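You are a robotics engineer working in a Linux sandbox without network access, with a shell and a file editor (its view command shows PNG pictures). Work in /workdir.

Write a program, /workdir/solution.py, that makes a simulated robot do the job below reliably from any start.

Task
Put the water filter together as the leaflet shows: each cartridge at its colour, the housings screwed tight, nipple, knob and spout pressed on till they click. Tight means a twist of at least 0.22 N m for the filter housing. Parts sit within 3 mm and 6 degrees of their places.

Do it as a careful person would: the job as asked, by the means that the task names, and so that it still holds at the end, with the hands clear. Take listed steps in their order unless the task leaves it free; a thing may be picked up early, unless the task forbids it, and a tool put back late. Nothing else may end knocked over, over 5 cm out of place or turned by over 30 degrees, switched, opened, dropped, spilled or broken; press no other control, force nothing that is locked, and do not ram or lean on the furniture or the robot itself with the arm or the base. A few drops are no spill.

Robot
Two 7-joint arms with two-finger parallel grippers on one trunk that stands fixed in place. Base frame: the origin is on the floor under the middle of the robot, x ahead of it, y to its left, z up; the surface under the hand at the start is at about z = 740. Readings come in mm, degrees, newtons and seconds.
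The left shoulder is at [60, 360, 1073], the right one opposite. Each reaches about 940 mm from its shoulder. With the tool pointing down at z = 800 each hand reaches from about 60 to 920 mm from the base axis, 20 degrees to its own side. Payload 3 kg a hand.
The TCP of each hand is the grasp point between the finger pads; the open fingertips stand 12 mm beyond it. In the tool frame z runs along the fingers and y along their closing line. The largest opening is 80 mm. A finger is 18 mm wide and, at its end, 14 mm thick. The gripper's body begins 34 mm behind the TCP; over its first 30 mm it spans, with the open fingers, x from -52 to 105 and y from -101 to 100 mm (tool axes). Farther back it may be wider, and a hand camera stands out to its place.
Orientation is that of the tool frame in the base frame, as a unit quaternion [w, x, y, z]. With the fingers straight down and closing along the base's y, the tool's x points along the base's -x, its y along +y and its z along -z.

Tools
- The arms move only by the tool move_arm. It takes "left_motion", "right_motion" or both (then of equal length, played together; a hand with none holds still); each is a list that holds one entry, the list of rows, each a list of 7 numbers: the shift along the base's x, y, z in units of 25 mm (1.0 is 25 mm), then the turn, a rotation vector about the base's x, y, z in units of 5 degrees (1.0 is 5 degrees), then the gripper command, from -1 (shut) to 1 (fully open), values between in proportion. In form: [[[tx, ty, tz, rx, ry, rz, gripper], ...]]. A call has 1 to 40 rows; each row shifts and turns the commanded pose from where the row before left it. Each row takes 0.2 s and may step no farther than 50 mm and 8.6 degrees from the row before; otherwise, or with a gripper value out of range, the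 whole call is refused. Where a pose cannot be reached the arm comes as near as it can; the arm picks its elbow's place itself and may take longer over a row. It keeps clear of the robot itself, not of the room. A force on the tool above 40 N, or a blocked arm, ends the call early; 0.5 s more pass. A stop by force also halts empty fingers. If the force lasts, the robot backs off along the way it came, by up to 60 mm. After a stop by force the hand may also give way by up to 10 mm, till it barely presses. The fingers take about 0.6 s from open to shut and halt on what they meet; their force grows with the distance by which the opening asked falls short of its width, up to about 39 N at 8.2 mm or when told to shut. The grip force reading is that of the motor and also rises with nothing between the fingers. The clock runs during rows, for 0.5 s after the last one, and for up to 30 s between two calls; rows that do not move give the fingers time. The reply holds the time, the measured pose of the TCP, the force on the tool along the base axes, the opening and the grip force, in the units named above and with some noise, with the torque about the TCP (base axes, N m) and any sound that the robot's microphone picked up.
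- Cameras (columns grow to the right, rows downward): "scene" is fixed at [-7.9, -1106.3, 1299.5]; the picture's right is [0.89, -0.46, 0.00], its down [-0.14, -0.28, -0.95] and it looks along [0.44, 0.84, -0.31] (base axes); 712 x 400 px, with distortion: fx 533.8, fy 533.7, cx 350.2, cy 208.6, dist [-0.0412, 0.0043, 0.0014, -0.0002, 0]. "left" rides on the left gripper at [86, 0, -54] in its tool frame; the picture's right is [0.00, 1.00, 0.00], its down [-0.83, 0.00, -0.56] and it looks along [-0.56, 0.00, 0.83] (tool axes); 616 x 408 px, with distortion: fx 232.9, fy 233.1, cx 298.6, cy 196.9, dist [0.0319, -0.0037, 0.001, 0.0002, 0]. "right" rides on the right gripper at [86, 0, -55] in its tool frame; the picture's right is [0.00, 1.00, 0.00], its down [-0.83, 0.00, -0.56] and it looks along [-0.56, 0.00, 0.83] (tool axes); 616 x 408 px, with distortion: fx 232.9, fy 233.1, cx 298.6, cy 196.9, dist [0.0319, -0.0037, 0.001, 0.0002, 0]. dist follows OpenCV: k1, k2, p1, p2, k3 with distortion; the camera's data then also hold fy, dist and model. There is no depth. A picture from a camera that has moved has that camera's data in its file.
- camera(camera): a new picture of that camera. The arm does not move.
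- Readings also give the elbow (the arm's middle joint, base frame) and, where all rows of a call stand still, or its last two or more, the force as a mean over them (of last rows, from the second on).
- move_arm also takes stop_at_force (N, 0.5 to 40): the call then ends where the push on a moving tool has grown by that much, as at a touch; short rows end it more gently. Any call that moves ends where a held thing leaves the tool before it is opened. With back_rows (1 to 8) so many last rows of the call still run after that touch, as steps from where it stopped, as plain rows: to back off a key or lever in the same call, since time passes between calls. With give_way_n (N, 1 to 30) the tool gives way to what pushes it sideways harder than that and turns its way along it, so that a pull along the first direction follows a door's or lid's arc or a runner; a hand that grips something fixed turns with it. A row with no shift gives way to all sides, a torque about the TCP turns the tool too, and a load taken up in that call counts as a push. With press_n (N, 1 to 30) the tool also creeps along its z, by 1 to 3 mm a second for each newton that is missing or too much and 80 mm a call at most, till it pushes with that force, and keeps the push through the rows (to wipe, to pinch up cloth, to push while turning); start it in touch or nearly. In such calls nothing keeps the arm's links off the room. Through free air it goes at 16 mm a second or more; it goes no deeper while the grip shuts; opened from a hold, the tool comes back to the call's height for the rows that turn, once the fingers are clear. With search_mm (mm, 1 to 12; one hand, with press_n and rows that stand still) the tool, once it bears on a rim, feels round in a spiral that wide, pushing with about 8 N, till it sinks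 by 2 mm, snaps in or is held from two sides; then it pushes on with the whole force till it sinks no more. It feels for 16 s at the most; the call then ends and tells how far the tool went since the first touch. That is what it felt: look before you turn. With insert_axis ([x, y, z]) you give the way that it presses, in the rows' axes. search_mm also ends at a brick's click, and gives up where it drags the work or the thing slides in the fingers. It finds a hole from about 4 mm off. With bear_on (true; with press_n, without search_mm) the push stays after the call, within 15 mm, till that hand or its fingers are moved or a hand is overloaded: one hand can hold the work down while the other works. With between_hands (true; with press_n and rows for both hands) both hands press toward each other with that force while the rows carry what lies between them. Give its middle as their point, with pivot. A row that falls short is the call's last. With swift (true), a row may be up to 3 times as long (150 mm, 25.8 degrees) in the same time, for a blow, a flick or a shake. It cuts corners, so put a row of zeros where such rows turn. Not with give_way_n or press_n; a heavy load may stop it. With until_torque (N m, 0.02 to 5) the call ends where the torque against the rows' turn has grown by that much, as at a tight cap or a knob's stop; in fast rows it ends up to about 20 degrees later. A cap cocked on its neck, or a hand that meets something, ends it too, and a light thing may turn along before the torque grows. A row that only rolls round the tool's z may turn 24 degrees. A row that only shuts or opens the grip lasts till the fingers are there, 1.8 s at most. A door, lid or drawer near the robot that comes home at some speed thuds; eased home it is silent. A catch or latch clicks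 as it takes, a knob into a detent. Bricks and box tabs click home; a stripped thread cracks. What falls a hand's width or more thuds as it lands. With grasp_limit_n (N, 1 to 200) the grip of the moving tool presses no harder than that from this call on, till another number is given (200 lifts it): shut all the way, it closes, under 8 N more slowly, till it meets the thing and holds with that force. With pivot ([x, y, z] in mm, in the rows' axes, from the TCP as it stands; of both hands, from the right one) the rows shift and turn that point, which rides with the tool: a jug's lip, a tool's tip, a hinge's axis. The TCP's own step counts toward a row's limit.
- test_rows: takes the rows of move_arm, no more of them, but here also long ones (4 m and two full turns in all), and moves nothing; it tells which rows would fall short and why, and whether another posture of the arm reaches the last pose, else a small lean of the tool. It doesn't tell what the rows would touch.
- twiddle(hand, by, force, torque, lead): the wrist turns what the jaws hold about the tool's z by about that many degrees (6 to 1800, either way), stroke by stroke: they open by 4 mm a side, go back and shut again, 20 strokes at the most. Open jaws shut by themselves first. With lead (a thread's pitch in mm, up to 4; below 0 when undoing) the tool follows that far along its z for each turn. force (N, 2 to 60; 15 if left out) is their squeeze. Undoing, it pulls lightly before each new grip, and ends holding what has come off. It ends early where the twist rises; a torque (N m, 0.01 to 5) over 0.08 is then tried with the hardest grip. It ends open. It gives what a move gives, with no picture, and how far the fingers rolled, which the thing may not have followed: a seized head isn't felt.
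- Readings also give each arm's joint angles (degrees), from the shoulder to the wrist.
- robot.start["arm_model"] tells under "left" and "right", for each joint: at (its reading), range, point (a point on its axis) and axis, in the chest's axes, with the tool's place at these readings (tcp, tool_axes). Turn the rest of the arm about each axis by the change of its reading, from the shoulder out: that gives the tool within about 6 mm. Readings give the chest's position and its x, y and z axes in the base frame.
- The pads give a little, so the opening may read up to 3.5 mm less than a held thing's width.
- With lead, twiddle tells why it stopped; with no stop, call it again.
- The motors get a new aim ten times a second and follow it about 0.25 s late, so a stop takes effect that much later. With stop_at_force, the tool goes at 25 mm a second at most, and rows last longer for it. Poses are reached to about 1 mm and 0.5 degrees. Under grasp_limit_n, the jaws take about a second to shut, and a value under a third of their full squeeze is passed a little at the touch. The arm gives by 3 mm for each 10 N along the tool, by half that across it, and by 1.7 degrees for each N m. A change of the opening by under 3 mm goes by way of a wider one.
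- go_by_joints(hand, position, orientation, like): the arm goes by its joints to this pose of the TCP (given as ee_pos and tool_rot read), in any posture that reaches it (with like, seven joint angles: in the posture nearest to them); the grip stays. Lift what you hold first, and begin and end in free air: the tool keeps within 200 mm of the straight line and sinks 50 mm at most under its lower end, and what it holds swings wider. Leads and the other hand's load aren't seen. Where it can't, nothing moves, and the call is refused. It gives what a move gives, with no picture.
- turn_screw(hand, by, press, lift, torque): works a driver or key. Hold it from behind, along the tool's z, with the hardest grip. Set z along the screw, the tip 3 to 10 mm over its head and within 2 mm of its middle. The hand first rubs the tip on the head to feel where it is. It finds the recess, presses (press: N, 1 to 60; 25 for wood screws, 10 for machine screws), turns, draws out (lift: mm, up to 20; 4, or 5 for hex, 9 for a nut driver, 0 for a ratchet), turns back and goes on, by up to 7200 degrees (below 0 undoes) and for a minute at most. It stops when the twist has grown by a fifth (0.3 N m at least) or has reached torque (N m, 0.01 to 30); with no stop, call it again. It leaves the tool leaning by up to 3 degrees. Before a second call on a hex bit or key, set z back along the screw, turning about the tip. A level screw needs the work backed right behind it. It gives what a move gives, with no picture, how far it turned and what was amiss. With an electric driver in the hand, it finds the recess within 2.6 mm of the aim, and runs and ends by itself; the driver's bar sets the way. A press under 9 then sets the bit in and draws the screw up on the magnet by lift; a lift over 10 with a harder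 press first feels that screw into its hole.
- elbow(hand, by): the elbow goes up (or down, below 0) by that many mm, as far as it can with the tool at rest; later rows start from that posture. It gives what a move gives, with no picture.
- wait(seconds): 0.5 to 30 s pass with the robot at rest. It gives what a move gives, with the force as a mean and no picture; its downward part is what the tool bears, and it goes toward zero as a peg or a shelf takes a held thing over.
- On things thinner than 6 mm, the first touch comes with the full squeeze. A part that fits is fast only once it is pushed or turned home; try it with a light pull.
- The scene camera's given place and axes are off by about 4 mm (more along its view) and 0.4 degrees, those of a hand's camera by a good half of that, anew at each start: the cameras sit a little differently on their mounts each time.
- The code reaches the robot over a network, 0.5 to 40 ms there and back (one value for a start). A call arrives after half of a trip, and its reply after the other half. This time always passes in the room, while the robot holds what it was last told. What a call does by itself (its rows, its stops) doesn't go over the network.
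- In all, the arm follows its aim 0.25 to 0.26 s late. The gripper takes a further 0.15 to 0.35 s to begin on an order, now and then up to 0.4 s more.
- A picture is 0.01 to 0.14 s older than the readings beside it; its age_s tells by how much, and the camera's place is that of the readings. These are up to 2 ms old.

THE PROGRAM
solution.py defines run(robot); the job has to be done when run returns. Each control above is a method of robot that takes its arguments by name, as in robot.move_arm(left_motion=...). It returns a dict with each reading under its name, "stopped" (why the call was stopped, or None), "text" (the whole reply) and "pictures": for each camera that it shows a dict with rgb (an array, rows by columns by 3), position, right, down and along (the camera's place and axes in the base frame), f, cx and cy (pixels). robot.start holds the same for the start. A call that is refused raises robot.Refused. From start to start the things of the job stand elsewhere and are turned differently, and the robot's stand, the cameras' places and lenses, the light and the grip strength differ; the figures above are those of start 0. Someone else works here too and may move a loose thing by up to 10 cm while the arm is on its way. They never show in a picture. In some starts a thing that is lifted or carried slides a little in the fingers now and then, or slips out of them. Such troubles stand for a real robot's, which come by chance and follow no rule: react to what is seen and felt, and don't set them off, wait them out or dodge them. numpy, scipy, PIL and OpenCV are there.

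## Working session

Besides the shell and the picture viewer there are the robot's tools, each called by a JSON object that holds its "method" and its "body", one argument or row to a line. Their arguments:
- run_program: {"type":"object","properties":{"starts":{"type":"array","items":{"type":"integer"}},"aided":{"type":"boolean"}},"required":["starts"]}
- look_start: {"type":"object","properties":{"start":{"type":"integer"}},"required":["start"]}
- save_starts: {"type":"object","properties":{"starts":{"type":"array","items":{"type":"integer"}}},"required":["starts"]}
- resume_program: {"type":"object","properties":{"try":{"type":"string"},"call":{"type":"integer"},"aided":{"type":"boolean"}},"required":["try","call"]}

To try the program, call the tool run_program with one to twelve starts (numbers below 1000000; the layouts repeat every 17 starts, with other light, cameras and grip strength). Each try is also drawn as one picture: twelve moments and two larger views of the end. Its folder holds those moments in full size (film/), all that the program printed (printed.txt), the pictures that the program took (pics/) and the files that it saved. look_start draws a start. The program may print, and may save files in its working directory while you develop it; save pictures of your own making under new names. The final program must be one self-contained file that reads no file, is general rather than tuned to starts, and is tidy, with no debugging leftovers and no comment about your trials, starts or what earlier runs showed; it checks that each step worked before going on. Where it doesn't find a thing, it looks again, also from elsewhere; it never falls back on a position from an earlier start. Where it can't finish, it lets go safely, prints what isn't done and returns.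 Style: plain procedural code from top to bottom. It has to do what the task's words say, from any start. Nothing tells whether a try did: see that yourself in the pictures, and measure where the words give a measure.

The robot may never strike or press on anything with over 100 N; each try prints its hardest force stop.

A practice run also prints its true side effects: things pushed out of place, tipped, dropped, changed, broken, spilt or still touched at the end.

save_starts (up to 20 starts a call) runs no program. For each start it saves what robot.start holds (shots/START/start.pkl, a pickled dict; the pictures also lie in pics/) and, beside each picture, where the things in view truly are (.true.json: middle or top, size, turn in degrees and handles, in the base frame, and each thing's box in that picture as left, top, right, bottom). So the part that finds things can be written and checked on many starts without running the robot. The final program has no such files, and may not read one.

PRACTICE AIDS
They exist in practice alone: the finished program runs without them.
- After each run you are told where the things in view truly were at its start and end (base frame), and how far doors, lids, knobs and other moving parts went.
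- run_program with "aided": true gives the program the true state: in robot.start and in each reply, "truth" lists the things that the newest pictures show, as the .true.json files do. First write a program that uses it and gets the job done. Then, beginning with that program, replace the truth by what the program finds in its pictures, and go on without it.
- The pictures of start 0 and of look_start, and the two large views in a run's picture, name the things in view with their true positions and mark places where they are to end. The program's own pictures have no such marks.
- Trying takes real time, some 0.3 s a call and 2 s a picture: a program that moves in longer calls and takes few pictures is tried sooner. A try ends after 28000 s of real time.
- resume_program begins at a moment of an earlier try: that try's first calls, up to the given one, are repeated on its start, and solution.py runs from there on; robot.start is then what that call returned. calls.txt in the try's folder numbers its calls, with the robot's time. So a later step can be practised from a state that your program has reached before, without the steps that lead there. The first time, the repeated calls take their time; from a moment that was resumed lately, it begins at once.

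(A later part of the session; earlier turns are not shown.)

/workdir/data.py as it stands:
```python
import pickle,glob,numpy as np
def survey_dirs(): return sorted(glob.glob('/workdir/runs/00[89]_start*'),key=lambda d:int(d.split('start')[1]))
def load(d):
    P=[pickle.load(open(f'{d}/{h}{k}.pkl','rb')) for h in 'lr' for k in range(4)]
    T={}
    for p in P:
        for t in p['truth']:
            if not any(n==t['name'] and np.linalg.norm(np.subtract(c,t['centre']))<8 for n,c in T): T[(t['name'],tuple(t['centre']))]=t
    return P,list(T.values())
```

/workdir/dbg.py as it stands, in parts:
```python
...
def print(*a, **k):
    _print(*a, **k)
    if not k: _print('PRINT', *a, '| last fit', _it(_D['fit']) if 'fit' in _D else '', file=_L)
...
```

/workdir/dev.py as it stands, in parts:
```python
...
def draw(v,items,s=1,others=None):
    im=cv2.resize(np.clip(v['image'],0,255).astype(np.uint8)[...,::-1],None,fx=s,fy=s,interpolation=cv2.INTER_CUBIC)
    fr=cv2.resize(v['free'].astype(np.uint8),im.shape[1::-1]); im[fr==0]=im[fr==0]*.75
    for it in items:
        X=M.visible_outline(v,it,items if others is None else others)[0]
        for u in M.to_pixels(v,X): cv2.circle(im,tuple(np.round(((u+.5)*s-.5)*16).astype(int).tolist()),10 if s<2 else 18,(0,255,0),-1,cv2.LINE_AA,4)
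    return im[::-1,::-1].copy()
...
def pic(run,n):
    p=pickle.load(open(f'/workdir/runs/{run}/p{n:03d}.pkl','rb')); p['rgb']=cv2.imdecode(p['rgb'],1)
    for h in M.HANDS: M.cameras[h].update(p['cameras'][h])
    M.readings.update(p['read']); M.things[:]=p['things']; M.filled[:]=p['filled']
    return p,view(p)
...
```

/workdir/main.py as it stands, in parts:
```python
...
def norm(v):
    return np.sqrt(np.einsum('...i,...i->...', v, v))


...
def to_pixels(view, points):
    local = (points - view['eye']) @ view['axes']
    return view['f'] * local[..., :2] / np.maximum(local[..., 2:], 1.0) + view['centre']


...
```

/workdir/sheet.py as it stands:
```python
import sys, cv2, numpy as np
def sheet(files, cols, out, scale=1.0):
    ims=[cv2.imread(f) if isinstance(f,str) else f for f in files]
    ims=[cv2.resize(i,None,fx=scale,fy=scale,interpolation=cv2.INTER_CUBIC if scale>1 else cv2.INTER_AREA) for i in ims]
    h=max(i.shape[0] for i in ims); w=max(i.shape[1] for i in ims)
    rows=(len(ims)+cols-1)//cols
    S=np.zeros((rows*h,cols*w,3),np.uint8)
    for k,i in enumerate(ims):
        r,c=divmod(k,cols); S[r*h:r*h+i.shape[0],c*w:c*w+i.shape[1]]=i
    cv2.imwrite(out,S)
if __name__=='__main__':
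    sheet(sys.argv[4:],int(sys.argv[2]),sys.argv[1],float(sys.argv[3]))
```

{"method": "run_program", "body": {
  "starts": [17,22,23,25,28,30,32,33,35],
  "aided": true
}}

```text
start 17: the program ran to its end; ended at 746 s after 299 calls; force stops 0; side effects: none; picture: runs/016_start17/film.png
truly, at the start (base frame, mm): filter base middle [531.0, 54.0, 771.0], turned 75.0 degrees; sealing ring middle [500.0, 473.0, 758.0], turned -87.0 degrees; sediment cartridge middle [589.0, 289.0, 800.0], turned 31.0 degrees; sealing ring middle [504.0, 385.0, 758.0], turned -87.0 degrees; carbon cartridge middle [574.0, 499.0, 800.0], turned 18.0 degrees; sealing ring middle [508.0, 297.0, 758.0], turned -87.0 degrees; ceramic cartridge middle [679.0, 455.0, 800.0], turned -85.0 degrees; filter housing middle [712.0, -169.0, 811.0], turned -56.0 degrees; filter housing middle [711.0, -287.0, 811.0], turned 159.0 degrees; filter housing middle [655.0, -416.0, 803.0], turned -82.0 degrees; hose nipple middle [566.0, -160.0, 770.0], turned -121.0 degrees; flow knob middle [568.0, -235.0, 759.0], turned 38.0 degrees; swivel spout middle [534.0, -335.0, 838.0], turned -90.0 degrees; parts board middle [599.0, -255.0, 757.0], turned -90.0 degrees; parts board middle [589.0, 389.0, 753.0], turned -87.0 degrees
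truly, at the end (base frame, mm): filter base middle [526.0, 56.0, 771.0], turned 76.0 degrees; sealing ring middle [523.0, 146.0, 774.0], turned 163.0 degrees; sediment cartridge middle [480.0, -22.0, 838.0], turned 35.0 degrees; sealing ring middle [478.0, -23.0, 774.0], turned -90.0 degrees; carbon cartridge middle [501.0, 62.0, 838.0], turned 17.0 degrees; sealing ring middle [500.0, 62.0, 774.0], turned -107.0 degrees; ceramic cartridge middle [523.0, 146.0, 838.0], turned -84.0 degrees; filter housing middle [501.0, 62.0, 840.0], turned -56.0 degrees; filter housing middle [479.0, -22.0, 840.0], turned 147.0 degrees; filter housing middle [522.0, 146.0, 840.0], turned -87.0 degrees; hose nipple middle [543.0, -57.0, 794.0], turned -81.0 degrees; swivel spout middle [623.0, 142.0, 863.0], turned 76.0 degrees
Looking again: the base is no longer where it was
The water filter is put together.

start 22: the program ran to its end; ended at 1299 s after 469 calls; force stops 0; side effects: none; picture: runs/016_start22/film.png
truly, at the start (base frame, mm): filter base middle [538.0, -12.0, 771.0], turned -96.0 degrees; sealing ring middle [494.0, 411.0, 758.0], turned -91.0 degrees; sediment cartridge middle [697.0, 70.0, 792.0], turned 2.0 degrees; sealing ring middle [493.0, 323.0, 758.0], turned -91.0 degrees; carbon cartridge middle [582.0, 444.0, 800.0], turned -179.0 degrees; sealing ring middle [492.0, 235.0, 758.0], turned -91.0 degrees; ceramic cartridge middle [593.0, 354.0, 800.0], turned 162.0 degrees; filter housing middle [714.0, -210.0, 811.0], turned -160.0 degrees; filter housing middle [707.0, -302.0, 811.0], turned 81.0 degrees; filter housing middle [671.0, -522.0, 767.0], turned -88.0 degrees; hose nipple middle [572.0, -286.0, 770.0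], turned -61.0 degrees; flow knob middle [456.0, -320.0, 759.0], turned 120.0 degrees; swivel spout middle [536.0, -400.0, 838.0], turned -86.0 degrees; parts board middle [578.0, 321.0, 753.0], turned -91.0 degrees; parts board middle [595.0, -316.0, 757.0], turned -86.0 degrees
truly, at the end (base frame, mm): filter base middle [538.0, -13.0, 771.0], turned -96.0 degrees; sealing ring middle [573.0, 70.0, 774.0], turned -125.0 degrees; sediment cartridge middle [573.0, 70.0, 838.0], turned -1.0 degrees; sealing ring middle [555.0, -102.0, 774.0], turned -90.0 degrees; carbon cartridge middle [564.0, -16.0, 838.0], turned -177.0 degrees; sealing ring middle [563.0, -17.0, 774.0], turned -89.0 degrees; ceramic cartridge middle [555.0, -102.0, 838.0], turned 166.0 degrees; filter housing middle [564.0, -16.0, 840.0], turned -168.0 degrees; filter housing middle [554.0, -102.0, 840.0], turned 69.0 degrees; filter housing middle [573.0, 71.0, 840.0], turned 148.0 degrees; hose nipple middle [505.0, 96.0, 794.0], turned -33.0 degrees; flow knob middle [489.0, -53.0, 783.0], turned -173.0 degrees; swivel spout middle [425.0, -118.0, 720.0], turned -140.0 degrees
Looking again: a move was stopped: stopped in row 12 (right hand): the held thing left the tool; the commanded pose is now the measured one
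Looking again: no spout was found that can be brought to its seat
Looking again: the spout is no longer where it was
Looking again: no spout was found that can be brought to its seat
Looking again: the spout is no longer where it was
Looking again: no spout was found that can be brought to its seat
Not done: spout

start 23: the program ran to its end; ended at 933 s after 363 calls; force stops 0; side effects: none; picture: runs/016_start23/film.png
truly, at the start (base frame, mm): filter base middle [663.0, 82.0, 771.0], turned 80.0 degrees; sealing ring middle [527.0, 539.0, 758.0], turned -95.0 degrees; sediment cartridge middle [488.0, 160.0, 792.0], turned 168.0 degrees; sealing ring middle [519.0, 452.0, 758.0], turned -95.0 degrees; carbon cartridge middle [683.0, 554.0, 800.0], turned -136.0 degrees; sealing ring middle [512.0, 364.0, 758.0], turned -95.0 degrees; ceramic cartridge middle [614.0, 447.0, 800.0], turned 23.0 degrees; filter housing middle [693.0, -127.0, 811.0], turned -90.0 degrees; filter housing middle [682.0, -248.0, 811.0], turned 1.0 degrees; filter housing middle [530.0, -401.0, 803.0], turned 41.0 degrees; hose nipple middle [478.0, -87.0, 770.0], turned 116.0 degrees; flow knob middle [465.0, -256.0, 759.0], turned 116.0 degrees; swivel spout middle [543.0, -295.0, 838.0], turned -90.0 degrees; parts board middle [608.0, -215.0, 757.0], turned -90.0 degrees; parts board middle [604.0, 445.0, 753.0], turned -95.0 degrees
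truly, at the end (base frame, mm): filter base middle [661.0, 84.0, 771.0], turned 79.0 degrees; sealing ring middle [620.0, 4.0, 774.0], turned -85.0 degrees; sediment cartridge middle [620.0, 3.0, 838.0], turned 167.0 degrees; sealing ring middle [651.0, 173.0, 774.0], turned -110.0 degrees; carbon cartridge middle [636.0, 88.0, 838.0], turned -138.0 degrees; ceramic cartridge middle [652.0, 173.0, 838.0], turned 19.0 degrees; filter housing middle [619.0, 3.0, 840.0], turned -95.0 degrees; filter housing middle [636.0, 88.0, 840.0], turned -7.0 degrees; filter housing middle [652.0, 174.0, 840.0], turned 31.0 degrees; hose nipple middle [685.0, -28.0, 794.0], turned 105.0 degrees; swivel spout middle [752.0, 176.0, 863.0], turned 79.0 degrees
Looking again: no sediment cartridge was found that can be brought to its seat
The water filter is put together.

start 25: the program ran to its end; ended at 943 s after 349 calls; force stops 1, the hardest at 40 N; side effects: none; picture: runs/016_start25/film.png
truly, at the start (base frame, mm): filter base middle [637.0, 44.0, 771.0], turned 88.0 degrees; sealing ring middle [473.0, 453.0, 758.0], turned -90.0 degrees; sediment cartridge middle [529.0, 181.0, 757.0], turned 47.0 degrees; sealing ring middle [473.0, 365.0, 758.0], turned -90.0 degrees; carbon cartridge middle [745.0, 488.0, 792.0], turned -142.0 degrees; sealing ring middle [473.0, 277.0, 758.0], turned -90.0 degrees; ceramic cartridge middle [645.0, 420.0, 800.0], turned 129.0 degrees; filter housing middle [801.0, -234.0, 767.0], turned 0.0 degrees; filter housing middle [619.0, -272.0, 811.0], turned 116.0 degrees; filter housing middle [623.0, -441.0, 803.0], turned -151.0 degrees; hose nipple middle [563.0, -209.0, 770.0], turned -90.0 degrees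; flow knob middle [488.0, -260.0, 759.0], turned -90.0 degrees; swivel spout middle [493.0, -345.0, 838.0], turned -90.0 degrees; parts board middle [558.0, -265.0, 757.0], turned -90.0 degrees; parts board middle [558.0, 365.0, 753.0], turned -90.0 degrees
truly, at the end (base frame, mm): filter base middle [632.0, 47.0, 771.0], turned 89.0 degrees; sealing ring middle [606.0, -39.0, 774.0], turned -85.0 degrees; sediment cartridge middle [605.0, -39.0, 838.0], turned -102.0 degrees; sealing ring middle [606.0, 48.0, 774.0], turned -88.0 degrees; carbon cartridge middle [606.0, 48.0, 838.0], turned -142.0 degrees; sealing ring middle [608.0, 134.0, 774.0], turned -88.0 degrees; ceramic cartridge middle [608.0, 134.0, 838.0], turned 127.0 degrees; filter housing middle [608.0, 134.0, 840.0], turned 129.0 degrees; filter housing middle [605.0, -40.0, 840.0], turned 109.0 degrees; filter housing middle [606.0, 47.0, 840.0], turned -158.0 degrees; hose nipple middle [675.0, -59.0, 794.0], turned -166.0 degrees; flow knob middle [677.0, 91.0, 783.0], turned -163.0 degrees; swivel spout middle [706.0, 153.0, 863.0], turned 87.0 degrees
Looking again: the sediment cartridge is no longer where it was
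The water filter is put together.

start 28: the program ran to its end; ended at 832 s after 337 calls; force stops 1, the hardest at 43 N; side effects: none; picture: runs/016_start28/film.png
truly, at the start (base frame, mm): filter base middle [682.0, 57.0, 771.0], turned -22.0 degrees; sealing ring middle [587.0, 499.0, 758.0], turned -81.0 degrees; sediment cartridge middle [691.0, 355.0, 800.0], turned 80.0 degrees; sealing ring middle [601.0, 412.0, 758.0], turned -81.0 degrees; carbon cartridge middle [693.0, 543.0, 800.0], turned -139.0 degrees; sealing ring middle [614.0, 325.0, 758.0], turned -81.0 degrees; ceramic cartridge middle [724.0, 461.0, 800.0], turned -129.0 degrees; filter housing middle [793.0, -127.0, 811.0], turned -90.0 degrees; filter housing middle [843.0, -229.0, 811.0], turned -49.0 degrees; filter housing middle [734.0, -307.0, 811.0], turned 104.0 degrees; hose nipple middle [613.0, -128.0, 770.0], turned 36.0 degrees; flow knob middle [633.0, -253.0, 759.0], turned 75.0 degrees; swivel spout middle [643.0, -295.0, 838.0], turned -90.0 degrees; parts board middle [708.0, -215.0, 757.0], turned -90.0 degrees; parts board middle [685.0, 425.0, 753.0], turned -81.0 degrees
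truly, at the end (base frame, mm): filter base middle [683.0, 58.0, 771.0], turned -22.0 degrees; sealing ring middle [612.0, 115.0, 774.0], turned -77.0 degrees; sediment cartridge middle [612.0, 115.0, 838.0], turned 81.0 degrees; sealing ring middle [694.0, 83.0, 774.0], turned -74.0 degrees; carbon cartridge middle [692.0, 83.0, 838.0], turned -142.0 degrees; sealing ring middle [774.0, 49.0, 774.0], turned -82.0 degrees; ceramic cartridge middle [773.0, 50.0, 838.0], turned -131.0 degrees; filter housing middle [612.0, 115.0, 840.0], turned -94.0 degrees; filter housing middle [773.0, 49.0, 840.0], turned -79.0 degrees; filter housing middle [693.0, 82.0, 840.0], turned 87.0 degrees; hose nipple middle [569.0, 57.0, 794.0], turned 64.0 degrees; flow knob middle [708.0, 1.0, 783.0], turned -121.0 degrees; swivel spout middle [756.0, -49.0, 863.0], turned -22.0 degrees
Looking again: a move was stopped: stopped in row 33 (left hand): the force on the tool passed its limit at 43 N (the readings are from after the stop); the commanded pose is now the measured one
Looking again: the knob is no longer where it was
The water filter is put together.

start 30: the program ran to its end; ended at 748 s after 290 calls; force stops 0; side effects: none; picture: runs/016_start30/film.png
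truly, at the start (base frame, mm): filter base middle [519.0, 1.0, 771.0], turned 93.0 degrees; sealing ring middle [505.0, 393.0, 758.0], turned -91.0 degrees; sediment cartridge middle [583.0, 184.0, 800.0], turned -123.0 degrees; sealing ring middle [503.0, 305.0, 758.0], turned -91.0 degrees; carbon cartridge middle [647.0, 522.0, 792.0], turned -125.0 degrees; sealing ring middle [501.0, 217.0, 758.0], turned -91.0 degrees; ceramic cartridge middle [589.0, 303.0, 800.0], turned 17.0 degrees; filter housing middle [715.0, -242.0, 811.0], turned -76.0 degrees; filter housing middle [718.0, -355.0, 811.0], turned 109.0 degrees; filter housing middle [673.0, -543.0, 767.0], turned -167.0 degrees; hose nipple middle [499.0, -170.0, 762.0], turned 2.0 degrees; flow knob middle [452.0, -380.0, 755.0], turned -92.0 degrees; swivel spout middle [549.0, -425.0, 838.0], turned -88.0 degrees; parts board middle [611.0, -342.0, 757.0], turned -88.0 degrees; leaflet middle [875.0, 43.0, 873.0], turned -95.0 degrees; parts board middle [588.0, 303.0, 753.0], turned -91.0 degrees
truly, at the end (base frame, mm): filter base middle [516.0, 0.0, 771.0], turned 93.0 degrees; sealing ring middle [493.0, -88.0, 774.0], turned -95.0 degrees; sediment cartridge middle [495.0, -88.0, 838.0], turned -128.0 degrees; carbon cartridge middle [490.0, -2.0, 838.0], turned -123.0 degrees; sealing ring middle [485.0, 85.0, 774.0], turned -75.0 degrees; ceramic cartridge middle [486.0, 85.0, 838.0], turned 17.0 degrees; filter housing middle [494.0, -88.0, 840.0], turned -80.0 degrees; filter housing middle [490.0, -1.0, 840.0], turned 101.0 degrees; filter housing middle [486.0, 85.0, 840.0], turned 125.0 degrees; hose nipple middle [565.0, -103.0, 794.0], turned 15.0 degrees; flow knob middle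 [558.0, 47.0, 783.0], turned -38.0 degrees; swivel spout middle [583.0, 111.0, 863.0], turned 91.0 degrees
The water filter is put together.

start 32: the program ran to its end; ended at 824 s after 322 calls; force stops 0; side effects: none; picture: runs/016_start32/film.png
truly, at the start (base frame, mm): filter base middle [717.0, 44.0, 771.0], turned -99.0 degrees; sealing ring middle [598.0, 445.0, 758.0], turned -94.0 degrees; sediment cartridge middle [685.0, 233.0, 800.0], turned 145.0 degrees; sealing ring middle [592.0, 357.0, 758.0], turned -94.0 degrees; carbon cartridge middle [784.0, 417.0, 800.0], turned 43.0 degrees; sealing ring middle [585.0, 270.0, 758.0], turned -94.0 degrees; ceramic cartridge middle [699.0, 377.0, 800.0], turned -130.0 degrees; filter housing middle [797.0, -183.0, 811.0], turned -89.0 degrees; filter housing middle [798.0, -271.0, 811.0], turned -89.0 degrees; filter housing middle [791.0, -389.0, 811.0], turned 22.0 degrees; hose nipple middle [596.0, -114.0, 762.0], turned -159.0 degrees; flow knob middle [553.0, -220.0, 756.0], turned -152.0 degrees; swivel spout middle [649.0, -353.0, 838.0], turned -89.0 degrees; parts board middle [677.0, 351.0, 753.0], turned -94.0 degrees; parts board middle [713.0, -272.0, 757.0], turned -89.0 degrees
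truly, at the end (base frame, mm): filter base middle [716.0, 44.0, 771.0], turned -99.0 degrees; sealing ring middle [740.0, 39.0, 774.0], turned -98.0 degrees; sediment cartridge middle [755.0, 125.0, 838.0], turned 148.0 degrees; sealing ring middle [728.0, -46.0, 774.0], turned -87.0 degrees; carbon cartridge middle [741.0, 40.0, 838.0], turned 5.0 degrees; sealing ring middle [755.0, 126.0, 774.0], turned -120.0 degrees; ceramic cartridge middle [727.0, -46.0, 838.0], turned -132.0 degrees; filter housing middle [728.0, -46.0, 840.0], turned -99.0 degrees; filter housing middle [741.0, 40.0, 840.0], turned -99.0 degrees; filter housing middle [755.0, 126.0, 840.0], turned 19.0 degrees; hose nipple middle [689.0, 155.0, 794.0], turned 81.0 degrees; flow knob middle [665.0, 6.0, 783.0], turned 20.0 degrees; swivel spout middle [627.0, -52.0, 863.0], turned -98.0 degrees
The water filter is put together.

start 33: the program ran to its end; ended at 1050 s after 569 calls; force stops 0; side effects: none; picture: runs/016_start33/film.png
truly, at the start (base frame, mm): filter base middle [682.0, 90.0, 771.0], turned -171.0 degrees; sealing ring middle [618.0, 564.0, 758.0], turned -91.0 degrees; sediment cartridge middle [674.0, 295.0, 792.0], turned 61.0 degrees; sealing ring middle [616.0, 476.0, 758.0], turned -91.0 degrees; carbon cartridge middle [716.0, 599.0, 800.0], turned -170.0 degrees; sealing ring middle [615.0, 388.0, 758.0], turned -91.0 degrees; ceramic cartridge middle [681.0, 480.0, 800.0], turned -84.0 degrees; filter housing middle [765.0, -76.0, 811.0], turned 130.0 degrees; filter housing middle [763.0, -167.0, 811.0], turned 17.0 degrees; filter housing middle [755.0, -261.0, 811.0], turned -156.0 degrees; hose nipple middle [625.0, -58.0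, 770.0], turned -172.0 degrees; flow knob middle [542.0, -130.0, 751.0], turned 48.0 degrees; swivel spout middle [643.0, -245.0, 838.0], turned -90.0 degrees; parts board middle [708.0, -165.0, 757.0], turned -90.0 degrees; parts board middle [701.0, 475.0, 753.0], turned -91.0 degrees
truly, at the end (base frame, mm): filter base middle [682.0, 90.0, 771.0], turned -171.0 degrees; sealing ring middle [686.0, 65.0, 774.0], turned -91.0 degrees; sediment cartridge middle [772.0, 78.0, 838.0], turned 60.0 degrees; sealing ring middle [771.0, 78.0, 774.0], turned -123.0 degrees; carbon cartridge middle [686.0, 64.0, 838.0], turned -171.0 degrees; sealing ring middle [601.0, 51.0, 774.0], turned -96.0 degrees; ceramic cartridge middle [600.0, 51.0, 838.0], turned -81.0 degrees; filter housing middle [651.0, 7.0, 809.0], turned 103.0 degrees; filter housing middle [686.0, 64.0, 840.0], turned 4.0 degrees; filter housing middle [754.0, -259.0, 811.0], turned -154.0 degrees; hose nipple middle [625.0, -58.0, 770.0], turned -172.0 degrees; flow knob middle [542.0, -130.0, 751.0], turned 48.0 degrees; swivel spout middle [643.0, -245.0, 838.0], turned -90.0 degrees
Looking again: a move was stopped: stopped in row 12 (right hand): the held thing left the tool; the commanded pose is now the measured one
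Looking again: the housing did not go over the cartridge
Looking again: the housing did not go over the cartridge
Looking again: the filter base was not found
Looking again: a move was stopped: stopped in row 9 (right hand): the held thing left the tool; the commanded pose is now the measured one
Looking again: the housing did not go over the cartridge
Looking again: the housing did not go over the cartridge
Looking again: the housing did not go over the cartridge
Not done: housing, housing, nipple, knob, spout

start 35: the program ran to its end; ended at 1012 s after 387 calls; force stops 0; side effects: none; picture: runs/016_start35/film.png
truly, at the start (base frame, mm): filter base middle [661.0, 45.0, 771.0], turned 0.0 degrees; sealing ring middle [621.0, 497.0, 758.0], turned -100.0 degrees; sediment cartridge middle [677.0, 325.0, 800.0], turned 0.0 degrees; sealing ring middle [606.0, 411.0, 758.0], turned -100.0 degrees; carbon cartridge middle [804.0, 593.0, 757.0], turned -15.0 degrees; sealing ring middle [591.0, 324.0, 758.0], turned -100.0 degrees; ceramic cartridge middle [722.0, 432.0, 800.0], turned -103.0 degrees; filter housing middle [863.0, -57.0, 767.0], turned 154.0 degrees; filter housing middle [717.0, -205.0, 811.0], turned 57.0 degrees; filter housing middle [754.0, -318.0, 811.0], turned -117.0 degrees; hose nipple middle [627.0, -112.0, 770.0], turned 80.0 degrees; flow knob middle [535.0, -122.0, 754.0], turned 85.0 degrees; swivel spout middle [619.0, -300.0, 838.0], turned -99.0 degrees; parts board middle [696.0, -231.0, 757.0], turned -99.0 degrees; parts board middle [689.0, 396.0, 753.0], turned -100.0 degrees
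truly, at the end (base frame, mm): filter base middle [660.0, 45.0, 771.0], turned -1.0 degrees; sealing ring middle [573.0, 72.0, 774.0], turned -101.0 degrees; sediment cartridge middle [573.0, 72.0, 838.0], turned 1.0 degrees; sealing ring middle [747.0, 71.0, 774.0], turned -100.0 degrees; carbon cartridge middle [661.0, 71.0, 838.0], turned -73.0 degrees; sealing ring middle [660.0, 71.0, 774.0], turned -97.0 degrees; ceramic cartridge middle [747.0, 70.0, 838.0], turned -105.0 degrees; filter housing middle [747.0, 71.0, 840.0], turned 58.0 degrees; filter housing middle [660.0, 71.0, 840.0], turned 53.0 degrees; filter housing middle [573.0, 72.0, 840.0], turned -130.0 degrees; hose nipple middle [555.0, 2.0, 794.0], turned 59.0 degrees; flow knob middle [705.0, 1.0, 783.0], turned 150.0 degrees; swivel spout middle [767.0, -28.0, 863.0], turned -1.0 degrees
Looking again: the ring does not look right on its seat
Looking again: a move was stopped: stopped in row 9 (right hand): the held thing left the tool; the commanded pose is now the measured one
The water filter is put together.
```

```bash
cd /workdir; for s in 25 28; do grep -n "passed its limit" -B5 -A3 runs/016_start$s/log.txt | cut -c1-210; echo; done; grep -n "PRINT" -B6 runs/016_start17/log.txt | head -9| cut -c1-210;  grep "^ base\|CARRY" runs/016_start17/log.txt | awk '{ if ($1=="CARRY") printf "\n%s ", $4; else printf "%s %s %s %s|", $3,$4,$7,$8}'
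```

```text
30-    #25 t60 r 3  p[613.5 133.4 799.7] F[0 -0 0] o54.6 j[29 57 18 73 -22 54 -38] e1178 
31-    #26 t60 r 1  p[613.6 133.5 799.7] F[-0 -1 1] o54.6 j[29 57 18 73 -22 54 -38] e1178 
32-    #27 t61 r 1  p[614.9 132.9 799.3] F[-0 -0 -1] o54.6 j[29 57 18 72 -22 55 -39] e1175 
33-    #28 t64 r 27 stop_=7 p[615.2 133.0 792.3] F[-0 0 1] o54.6 j[29 58 18 72 -22 54 -39] e1172 stopped in row 13 (right hand): touch
34-    #29 t67 r 4 press=8 searc=4 p[615.0 132.9 784.4] F[0 -1 1] o54.6 j[29 59 18 72 -21 54 -39] e1170 the right tool went since the first touch: [-0.3, -0.1, -7.5] | stopped in row 4 (right hand): it sank and
35:    #30 t68 r 1 grasp=200 p[614.5 132.9 784.4] F[0 0 -0] o62.9 j[29 59 18 72 -22 54 -39] e1169 stopped in row 1 (right hand): the force on the tool passed its limit at 40 N (the readings are from after the s
36-    #31 t69 r 5  p[613.5 132.3 840.7] F[-0 0 -1] o71.4 j[28 53 19 74 -20 57 -39] e1201 
37-  #32 pic 11 right
38- base base [636.5 45.1 739.1] t0.0 m0.82 s0.5 sure0.50 err[-0.6 1.1 -0.9] truetilt0 yaw88.0 h88.0

308-    #238 t622 r 22  p[633.8 -254.4 899.5] F[0 0 0] o79.9 j[-4 20 15 120 -7 40 -74] e1341 
309-  #239 pic 44 right
310- close knob [633.4 -252.9 748.1] t0.0 m0.97 s1.0 sure0.77 err[0.4 0.1 0.1] truetilt0 yaw75.0 moved [-0.7 0.5 0.0]
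311-CARRY #239 real801 knob left c17.2 h19 [629 -253 767] lean45 yaw-182 -> [705 -3 791] lean45 yaw-135 ('knob', 45.0, -45.0, 32.0)
312-    #240 t628 r 17  p[397.5 -640.4 1118.8] F[0 -0 -1] o79.9 j[-32 -21 -7 134 -3 67 -38] e1398 
313:    #241 t636 l 35  p[627.3 -259.1 938.3] F[-0 0 2] o80.1 j[44 52 10 70 -66 41 -87] e1210 stopped in row 33 (left hand): the force on the tool passed its limit at 43 N (the readings are from after the stop)
314:PRINT Looking again: a move was stopped: stopped in row 33 (left hand): the force on the tool passed its limit at 43 N (the readings are from after the stop); the commanded pose is now the measured one | la
315-    #242 t639 l 11 stop_=15 p[626.9 -258.6 987.4] F[0 -0 0] o80.1 j[44 48 12 70 -63 44 -92] e1227 
316-    #243 t646 l 33  p[401.3 642.3 1119.4] F[0 -0 0] o80.1 j[-14 -22 -23 132 -9 68 -32] e1393 
317-    #244 t648 l 10  p[484.0 573.5 1054.3] F[-0 -1 0] o80.1 j[-8 2 -15 116 -9 84 -21] e1385 

247-    #188 t465 r 1 grasp=200 p[527.8 144.8 898.9] F[-0 -0 -0] o70.4 j[23 39 28 93 -22 54 -23] e1271 
248-    #189 t466 r 2  p[528.5 145.7 901.1] F[-0 0 -0] o70.4 j[24 39 28 92 -22 54 -23] e1274 
249-    #190 t530 r twiddle by=1080 force=30 torqu=0.33 lead=3 p[523.4 144.8 895.5] F[-2 -0 -0] o68.0 j[26 39 26 93 -20 54 -70] e1276 fingers rolled: 728.0 | strokes: 7 | stopped: the twist at the wrist rose to
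250-    #191 t531 r 1 grasp=200 p[523.4 144.8 895.5] F[1 -0 0] o69.6 j[26 39 26 93 -20 54 -70] e1276 
251-    #192 t532 r 5  p[523.5 145.3 950.8] F[-0 0 -0] o69.6 j[25 34 28 92 -18 59 -71] e1292 
252-  #193 pic 38 right
253:PRINT Looking again: the base is no longer where it was | last fit base [525.9 57.3 739.9] t0.0 m0.38 s0.3 sure0.41 err[-0.1 1.3 -0.1] truetilt0 yaw76.0
--
380-    #295 t736 l 6  p[487.3 267.3 1056.6] F[0 -0 -0] o80.2 j[1 -4 9 122 4 85 9] e1395 

ring [530.0 53.4 m0.64 s0.5|[529.4 53.0 m0.85 s0.5|
ring [529.9 53.5 m0.70 s0.8|[530.1 53.4 m0.85 s0.8|
ring [529.9 53.6 m0.68 s0.4|[529.7 53.3 m0.90 s0.6|
carbon [529.9 53.4 m0.87 s0.7|[529.8 53.3 m0.83 s0.8|
sediment [529.8 53.4 m0.83 s0.4|[529.8 53.3 m0.89 s0.4|
ceramic [529.6 52.9 m0.83 s0.4|[529.4 53.2 m0.86 s0.3|
housing [530.8 54.6 m0.77 s0.4|[530.7 54.6 m0.81 s0.3|[529.0 54.3 m0.89 s0.5|
housing [529.9 54.0 m0.86 s0.5|[529.2 54.1 m0.87 s0.4|[528.6 54.6 m0.91 s0.5|
housing [528.9 54.3 m0.94 s0.5|[528.7 54.8 m0.87 s0.3|
housing [525.3 56.4 m0.91 s0.3|
nipple [524.7 55.2 m0.93 s0.3|[524.8 55.0 m0.95 s0.3|
knob [523.8 56.1 m0.93 s0.4|[524.6 56.0 m0.93 s0.4|
spout [525.3 55.5 m0.95 s0.1|[525.2 55.8 m0.97 s0.1|
```

```bash
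cd /workdir && sed -n 16,36p runs/016_start25/log.txt | cut -c1-330; grep -h twiddle -B1 runs/016_start17/log.txt runs/016_start25/log.txt | cut -c1-140; cat > film.py <<'EOF'
import sys,glob,cv2,numpy as np
fs=sorted(glob.glob(f'runs/{sys.argv[1]}/film/*')); print([f.split('/')[-1] for f in fs])
EOF
python3 film.py 016_start28;  python3 film.py 016_start22
```

```text
CARRY #14 real64 ring right c3.5 h10 [472 277 767] lean0 yaw91 -> [614 131 781] lean0 yaw91 ('ring', 87.0, 25.0, 32.0)
    #15 t40 l 17  p[399.6 641.9 1119.9] F[-0 -0 -0] o79.8 j[-6 -24 -30 132 -13 69 -29] e1392 
    #16 t46 r 23  p[472.4 276.0 828.4] F[0 0 -0] o80.0 j[43 58 22 68 -22 58 -25] e1176 
  #17 pic 9 right
 close ring [472.9 278.0 756.1] t0.0 m0.65 s1.0 sure0.52 err[-0.1 1.0 0.7] truetilt0 yaw-90.0 moved [0.5 1.3 0.1]
    #18 t47 r 2  p[474.1 278.3 817.0] F[-0 0 -0] o71.1 j[43 60 21 67 -22 57 -25] e1168 
    #19 t50 r 10 stop_=6 p[474.7 277.7 771.8] F[0 1 1] o71.1 j[44 64 20 65 -23 54 -25] e1138 
    #20 t50 r 2  p[472.8 278.2 766.1] F[0 0 -0] o71.1 j[44 65 20 65 -23 54 -24] e1136 
    #21 t52 r 1 grasp=25 p[472.8 278.2 766.0] F[0 -1 0] o54.6 j[44 65 20 65 -23 54 -24] e1136 
    #22 t54 r 9 stop_=10 p[472.2 278.1 799.4] F[0 0 -0] o54.6 j[44 61 21 67 -22 56 -24] e1158 
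    #23 t57 r 10  p[614.6 131.3 816.0] F[1 -0 -0] o54.6 j[27 55 20 75 -20 53 -40] e1192 
  #24 pic 10 right
 inhand shift[-0.2 0.0 -0.4] turn[-0.1 -2.3 -0.1] m0.57 err[0.5 1.8 -0.5] truetilt2 yaw-90.0
 base base [636.7 45.3 739.0] t0.0 m0.70 s0.5 sure0.41 err[-0.3 1.3 -1.0] truetilt0 yaw88.0 h88.1
    #25 t60 r 3  p[613.5 133.4 799.7] F[0 -0 0] o54.6 j[29 57 18 73 -22 54 -38] e1178 
    #26 t60 r 1  p[613.6 133.5 799.7] F[-0 -1 1] o54.6 j[29 57 18 73 -22 54 -38] e1178 
    #27 t61 r 1  p[614.9 132.9 799.3] F[-0 -0 -1] o54.6 j[29 57 18 72 -22 55 -39] e1175 
    #28 t64 r 27 stop_=7 p[615.2 133.0 792.3] F[-0 0 1] o54.6 j[29 58 18 72 -22 54 -39] e1172 stopped in row 13 (right hand): touch
    #29 t67 r 4 press=8 searc=4 p[615.0 132.9 784.4] F[0 -1 1] o54.6 j[29 59 18 72 -21 54 -39] e1170 the right tool went since the first touch: [-0.3, -0.1, -7.5] | stopped in row 4 (right hand): it sank and bears again, or is held from two sides
    #30 t68 r 1 grasp=200 p[614.5 132.9 784.4] F[0 0 -0] o62.9 j[29 59 18 72 -22 54 -39] e1169 stopped in row 1 (right hand): the force on the tool passed its limit at 40 N (the readings are from after the stop)
    #31 t69 r 5  p[613.5 132.3 840.7] F[-0 0 -1] o71.4 j[28 53 19 74 -20 57 -39] e1201 
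    #143 t264 r 2  p[483.7 -23.3 901.1] F[-0 -0 0] o69.8 j[22 14 16 129 -6 38 -28] e1360 
    #144 t326 r twiddle by=1080 force=30 torqu=0.33 lead=3 p[482.0 -24.0 894.8] F[0 0 0] o66.8 j[12 16 27 129 -11 37 -71] e1356 fingers roll
--
    #167 t366 r 1  p[505.1 60.7 900.2] F[0 -0 -1] o69.6 j[22 25 22 113 -13 44 -30] e1324 
    #168 t428 r twiddle by=1080 force=30 torqu=0.33 lead=3 p[504.6 59.8 893.9] F[1 -0 1] o68.0 j[14 28 31 113 -19 45 -73] e1321 fingers roll
--
    #189 t466 r 2  p[528.5 145.7 901.1] F[-0 0 -0] o70.4 j[24 39 28 92 -22 54 -23] e1274 
    #190 t530 r twiddle by=1080 force=30 torqu=0.33 lead=3 p[523.4 144.8 895.5] F[-2 -0 -0] o68.0 j[26 39 26 93 -20 54 -70] e1276 fingers ro
--
    #219 t580 r 1  p[523.5 145.7 900.0] F[-0 -1 -1] o69.9 j[20 40 33 94 -26 54 -31] e1271 
    #220 t592 r twiddle by=1080 force=30 torqu=0.33 lead=3 p[522.3 146.1 900.4] F[0 -0 0] o66.9 j[20 40 33 94 -25 54 -30] e1271 fingers roll
--
    #175 t384 r 1  p[608.9 -40.4 900.1] F[-0 -1 0] o69.6 j[14 28 17 108 -12 46 -30] e1314 
    #176 t448 r twiddle by=1080 force=30 torqu=0.33 lead=3 p[608.6 -41.7 894.3] F[1 -0 -0] o68.4 j[8 30 24 108 -17 46 -67] e1311 fingers rol
--
    #200 t490 r 1  p[611.3 45.7 901.2] F[0 -0 -0] o69.9 j[17 37 24 94 -17 53 -9] e1278 
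    #201 t553 r twiddle by=1080 force=30 torqu=0.33 lead=3 p[610.5 45.7 894.9] F[0 1 -0] o67.5 j[15 38 26 94 -20 52 -54] e1274 fingers rolle
--
    #259 t710 l 1  p[612.6 132.2 901.0] F[0 -0 -0] o70.2 j[30 21 -8 117 5 42 -47] e1337 
    #260 t772 l twiddle by=1080 force=30 torqu=0.33 lead=3 p[607.7 133.4 895.6] F[-0 0 -0] o68.0 j[7 22 16 117 -7 42 -56] e1334 fingers roll
['00_0s.png', '01_39s.png', '02_62s.png', '03_86s.png', '04_110s.png', '05_146s.png', '06_192s.png', '07_247s.png', '08_365s.png', '09_505s.png', '10_678s.png', '11_832s.png']
['00_0s.png', '01_43s.png', '02_85s.png', '03_114s.png', '04_151s.png', '05_212s.png', '06_273s.png', '07_483s.png', '08_658s.png', '09_834s.png', '10_1224s.png', '11_1299s.png']
```

View /workdir/runs/016_start22/film.png

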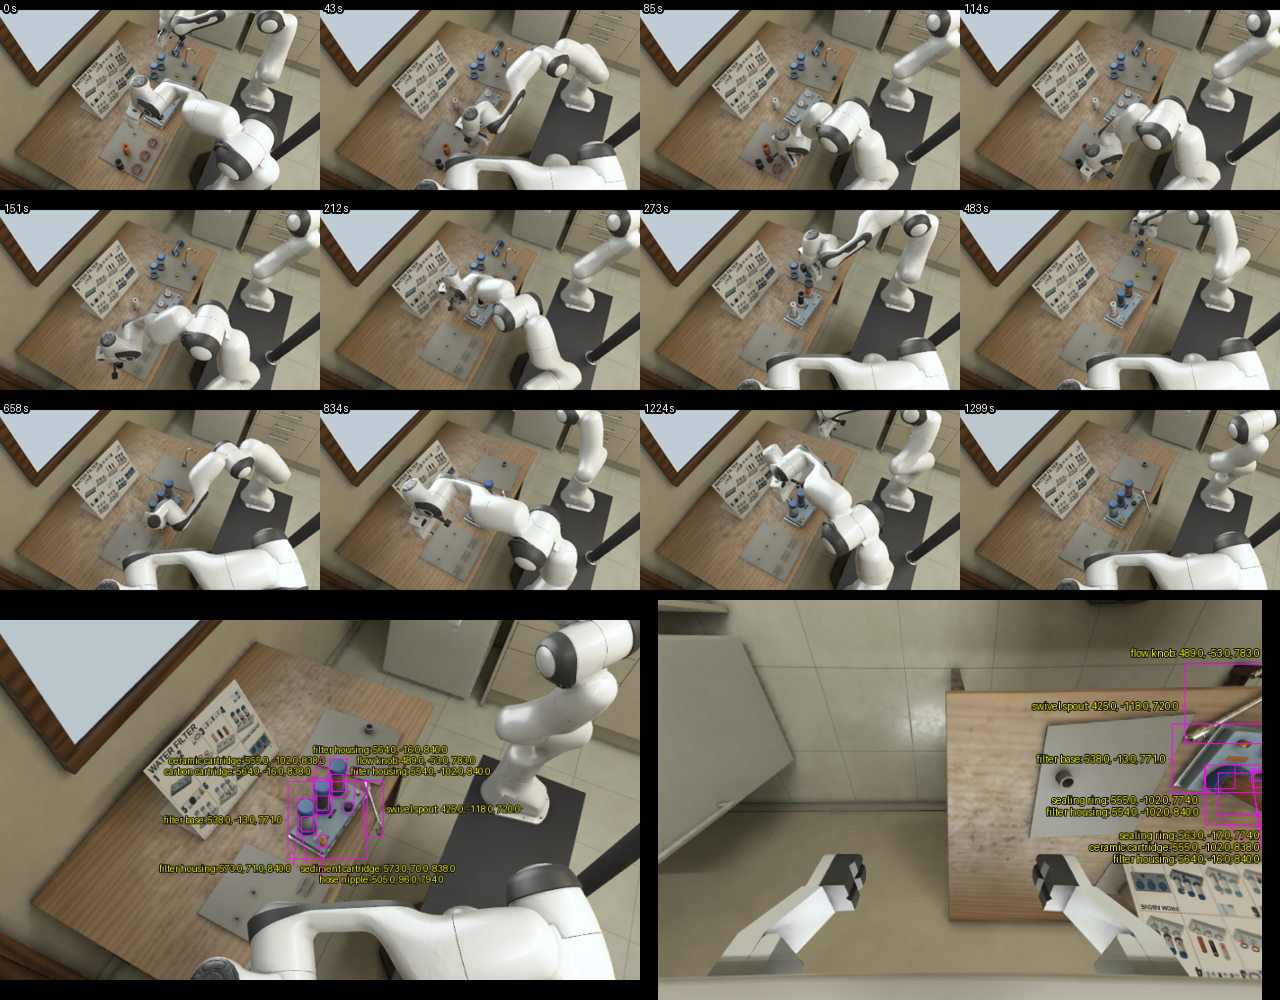

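```bash
cd /workdir && grep -v "^    #\|^  #" runs/016_start33/log.txt | sed -n '/CARRY.*housing/,$p' | cut -c1-260 | head -42; grep -n "did not go over" -B4 runs/016_start33/log.txt | head -6 | cut -c1-200
```

```text
CARRY #128 real319 housing right c1.2 h117 [766 -76 865] lean0 yaw66 -> [600 50 894] lean0 yaw70 ('housing', 87.0, 25.0, 37.0)
 close housing [765.2 -75.6 747.6] t0.0 m0.75 s0.8 sure0.55 err[0.2 0.4 -0.4] truetilt0 yaw130.0 moved [-0.5 0.1 -0.0]
PRINT Looking again: a move was stopped: stopped in row 12 (right hand): the held thing left the tool; the commanded pose is now the measured one | last fit carbon  [686.2 66.5 786.4] t0.1 m0.79 s0.5 sure0.00 err[0.1 1.5 0.6] truetilt0 yaw-171.0
SURVEY 6 bas [683 89 740] t0 0.69 | lea [991 174 740] t0 0.59 | boa [702 475 740] t0 0.72 | boa [709 -164 740] t0 0.64 | hou [755 -261 748] t0 0.62 | hou [763 -167 748] t0 0.55 | nip [626 -58 748] t0 0.62 | spo [675 -245 750] t2 0.59 | kno [543 -130 740] t0 0.
CARRY #176 real407 housing right c1.2 h117 [755 -261 865] lean0 yaw35 -> [600 51 894] lean0 yaw33 ('housing', 87.0, 25.0, 37.0)
 close housing [755.2 -260.8 747.9] t0.0 m0.72 s0.8 sure0.44 err[0.2 0.2 -0.1] truetilt0 yaw-156.0 moved [-0.0 0.1 -0.0]
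 inhand shift[0.6 0.0 0.6] turn[0.2 -0.6 0.0] m0.76 err[-0.4 -0.6 0.7] truetilt1 yaw-155.0
 base base [682.9 89.6 740.3] t0.0 m0.71 s0.4 sure0.27 err[0.9 -0.4 0.3] truetilt0 yaw-171.0 h-171.1
PRINT Looking again: the housing did not go over the cartridge | last fit base [682.9 89.8 740.3] t0.0 m0.71 s0.4 sure0.69 err[0.9 -0.2 0.3] truetilt0 yaw-171.0
SURVEY 6 bas [683 89 740] t0 0.78 | lea [990 172 740] t0 0.73 | boa [702 475 739] t0 0.74 | boa [709 -165 740] t0 0.59 | hou [763 -166 747] t0 0.65 | hou [754 -259 747] t0 0.63 | nip [626 -58 748] t0 0.70 | spo [675 -249 748] t2 0.66 | kno [544 -130 740] t0 0.
CARRY #235 real535 housing right c1.2 h117 [763 -166 864] lean0 yaw68 -> [687 64 894] lean0 yaw68 ('housing', 0.0, 25.0, 37.0)
 close housing [763.0 -166.6 747.5] t0.0 m0.75 s0.8 sure0.56 err[0.0 0.4 -0.5] truetilt0 yaw17.0 moved [-0.4 -0.1 -0.0]
 inhand shift[-0.0 0.0 -0.3] turn[-0.3 -0.3 -0.0] m0.73 err[0.3 -0.3 -0.5] truetilt1 yaw17.0
 base base [682.8 90.1 740.3] t0.0 m0.59 s0.5 sure0.38 err[0.8 0.1 0.3] truetilt0 yaw-171.0 h-170.9
 inhand shift[0.2 0.0 -0.5] turn[-0.5 -0.3 -0.0] m0.65 err[0.3 0.0 0.2] truetilt1 yaw17.0
 base base [682.7 90.1 740.3] t0.0 m0.53 s0.4 sure0.20 err[0.7 0.1 0.3] truetilt0 yaw-171.0 h-171.0
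 base base [682.7 89.8 740.3] t0.0 m0.65 s0.4 sure0.24 err[0.7 -0.2 0.3] truetilt0 yaw-171.0 h-171.0
 onseat housing [686.6 64.8 777.1] t0.6 m0.67 s0.8 sure0.50 err[0.6 0.1 0.1] truetilt0 yaw4.0 off [0.0 -0.3 -0.2]
CARRY #259 real687 housing right c1.4 h117 [754 -259 864] lean0 yaw126 -> [601 51 894] lean0 yaw144 ('housing', 87.0, 25.0, 37.0)
 close housing [753.9 -258.6 747.5] t0.0 m0.69 s0.8 sure0.53 err[-0.1 0.4 -0.5] truetilt0 yaw-155.0 moved [0.1 0.1 -0.0]
 inhand shift[0.2 -0.0 -0.2] turn[0.2 -0.3 0.0] m0.72 err[-0.5 -0.3 -0.6] truetilt1 yaw-137.0
 base base [681.9 89.5 740.3] t0.0 m0.66 s0.4 sure0.29 err[-0.2 -0.5 0.3] truetilt0 yaw-171.0 h-171.2
PRINT Looking again: the housing did not go over the cartridge | last fit base [681.9 89.5 740.3] t0.0 m0.66 s0.4 sure0.24 err[-0.2 -0.5 0.3] truetilt0 yaw-171.0
PRINT Looking again: the filter base was not found | last fit carbon  [962.9 324.6 761.2] t49.8 m0.26 s0.4 sure0.00 err[237.0 258.1 -43.1] truetilt0 yaw-171.0
SURVEY 7 bas [683 88 740] t0 0.75 | lea [991 174 740] t0 0.74 | boa [702 475 739] t0 0.72 | boa [709 -165 740] t0 0.63 | hou [754 -258 747] t0 0.65 | nip [626 -58 748] t0 0.59 | spo [674 -245 748] t2 0.62 | kno [544 -130 740] t0 0.75
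CARRY #362 real897 housing right c1.4 h117 [754 -258 864] lean0 yaw32 -> [601 50 894] lean0 yaw2 ('housing', 87.0, 25.0, 37.0)
 close housing [754.5 -257.6 747.4] t0.0 m0.73 s0.8 sure0.49 err[0.5 0.4 -0.6] truetilt0 yaw-155.0 moved [0.1 0.1 -0.0]
PRINT Looking again: a move was stopped: stopped in row 9 (right hand): the held thing left the tool; the commanded pose is now the measured one | last fit knob [543.6 -130.1 739.9] t0.1 m0.88 s0.2 sure0.75 err[1.6 -0.1 -0.1] truetilt0 yaw48.0
SURVEY 7 bas [683 89 740] t0 0.69 | lea [991 174 740] t0 0.67 | boa [702 475 740] t0 0.69 | boa [709 -165 740] t0 0.65 | hou [754 -261 748] t0 0.63 | nip [626 -58 748] t0 0.61 | spo [674 -245 750] t2 0.62 | kno [543 -130 740] t0 0.72
CARRY #412 real985 housing right c1.8 h117 [754 -261 865] lean0 yaw123 -> [601 51 894] lean0 yaw180 ('housing', 87.0, 25.0, 37.0)
 close housing [754.7 -260.9 747.8] t0.0 m0.71 s0.8 sure0.54 err[0.7 0.1 -0.2] truetilt0 yaw-154.0 moved [0.3 0.4 -0.0]
 inhand shift[0.7 0.0 0.2] turn[-0.3 -0.4 -0.0] m0.80 err[-0.2 -0.2 -0.3] truetilt1 yaw-98.0
 base base [681.7 88.6 740.4] t0.0 m0.75 s0.3 sure0.38 err[-0.3 -1.4 0.4] truetilt0 yaw-171.0 h-171.9
PRINT Looking again: the housing did not go over the cartridge | last fit base [681.7 88.6 740.4] t0.0 m0.75 s0.3 sure0.69 err[-0.3 -1.4 0.4] truetilt0 yaw-171.0
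SURVEY 7 bas [683 88 740] t0 0.79 | lea [990 172 740] t0 0.73 | boa [702 475 739] t0 0.74 | boa [709 -166 739] t0 0.61 | hou [755 -260 747] t0 0.69 | nip [626 -58 748] t0 0.70 | spo [674 -249 748] t2 0.67 | kno [543 -131 740] t0 0.72
CARRY #480 real1116 housing right c2.1 h117 [755 -260 864] lean0 yaw36 -> [601 50 894] lean0 yaw-32 ('housing', 87.0, 25.0, 37.0)
 close housing [754.7 -259.8 747.3] t0.0 m0.72 s0.8 sure0.54 err[-0.3 0.2 -0.7] truetilt0 yaw-154.0 moved [-0.0 0.2 -0.0]
 inhand shift[-0.2 0.0 -0.4] turn[-0.3 -0.5 -0.0] m0.69 err[0.2 -0.3 -1.0] truetilt1 yaw137.0
 base base [683.0 88.4 739.9] t0.0 m0.83 s0.6 sure0.58 err[1.0 -1.6 -0.1] truetilt0 yaw-171.0 h-171.3
PRINT Looking again: the housing did not go over the cartridge | last fit base [683.0 88.5 739.9] t0.0 m0.83 s0.6 sure0.79 err[1.0 -1.5 -0.1] truetilt0 yaw-171.0
SURVEY 7 bas [683 89 740] t0 0.55 | lea [991 173 740] t0 0.59 | boa [710 -164 740] t0 0.71 | boa [702 475 740] t0 0.69 | hou [754 -260 748] t0 0.62 | nip [626 -57 748] t0 0.77 | spo [674 -245 748] t1 0.77 | kno [546 -130 740] t13 0.74
CARRY #540 real1230 housing right c2.7 h117 [754 -260 865] lean0 yaw127 -> [601 51 894] lean0 yaw213 ('housing', 87.0, 25.0, 37.0)
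235-    #187 t366 r 3  p[600.3 51.8 1016.3] F[-1 -0 -2] o53.4 j[28 26 12 90 -5 64 7] e1318 
236-    #188 t367 r 1  p[601.3 51.2 1015.8] F[0 0 -1] o53.4 j[28 27 12 90 -5 64 7] e1321 
237-    #189 t370 r 11 stop_=4 p[600.7 52.5 994.7] F[-0 0 0] o53.4 j[28 28 11 92 -5 62 7] e1316 
238-    #190 t371 r 16 stop_=5 p[600.3 52.7 977.2] F[-0 1 -1] o53.4 j[28 29 11 93 -6 60 8] e1309 stopped in row 6 (right hand): touch
239:PRINT Looking again: the housing did not go over the cartridge | last fit base [682.9 89.8 740.3] t0.0 m0.71 s0.4 sure0.69 err[0.9 -0.2 0.3] truetilt0 yaw-171.0
--
```

```bash
cd /workdir && grep -n "pic \|PRINT\|SURVEY" runs/016_start33/log.txt | cut -c1-30 | sed -n 26,62p | tr '\n' ';' | tr -s ' '; cat > vw.py <<'EOF'
from dev import *
run=sys.argv[1]; ns=list(map(int,sys.argv[2].split(','))); c=np.array(list(map(float,sys.argv[3].split(',')))); r=float(sys.argv[4]); ov=len(sys.argv)>5
ims=[]
for n in ns:
    p,v=pic(run,n); u=M.to_pixels(v,c); h=r*v['f']/((c-v['eye'])@v['axes'][:,2]); s=150/h
    im=draw(v,M.things,3)[::-1,::-1] if ov else cv2.resize(np.clip(v['image'],0,255).astype(np.uint8)[...,::-1],None,fx=3,fy=3,interpolation=cv2.INTER_CUBIC)
    A=np.array([[-s/3,0,150+s*u[0]],[0,-s/3,150+s*u[1]]]); ims.append(cv2.warpAffine(np.ascontiguousarray(im),A,(300,300)))
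rows=[np.hstack(ims[i:i+4]+[np.zeros((300,300,3),np.uint8)]*(4-len(ims[i:i+4]))*(len(ims)>4)) for i in range(0,len(ims),4)]
cv2.imwrite('v/x.png',np.vstack(rows))
print([(t['name'],t['centre'],t['tilt'],t['yaw']) for t in p['truth'] or [] if M.norm(t['centre']-c)<25])
EOF
export OMP_NUM_THREADS=1; python3 vw.py 016_start33 28,29,30,31,32,33,34,35 651,7,809 130
```

```text
139: #107 pic 25 left;144: #109 pic 26 left;153: #117 pic 27 left;166: #128 pic 28 left;172: #131 pic 29 right;180:PRINT Looking again: a mov;185: #142 pic 30 left;186: #143 pic 31 right;188: #145 pic 32 left;189: #146 pic 33 right;191: #148 pic 34 left;192: #149 pic 35 right;194: #151 pic 36 left;195: #152 pic 37 right;197: #154 pic 38 left;198: #155 pic 39 right;200: #157 pic 40 left;201: #158 pic 41 right;203: #160 pic 42 left;204: #161 pic 43 right;206: #163 pic 44 left;207: #164 pic 45 right;209: #166 pic 46 left;210: #167 pic 47 right;212: #169 pic 48 left;213: #170 pic 49 right;215: #172 pic 50 left;216: #173 pic 51 right;218: #175 pic 52 left;219: #176 pic 53 right;220:SURVEY 6 bas [683 89 740] ;224: #179 pic 54 right;232: #186 pic 55 right;239:PRINT Looking again: the h;250: #201 pic 56 left;251: #202 pic 57 right;253: #204 pic 58 left;[('filter housing', [651.0, 7.0, 809.0], 26, 103.0)]
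```

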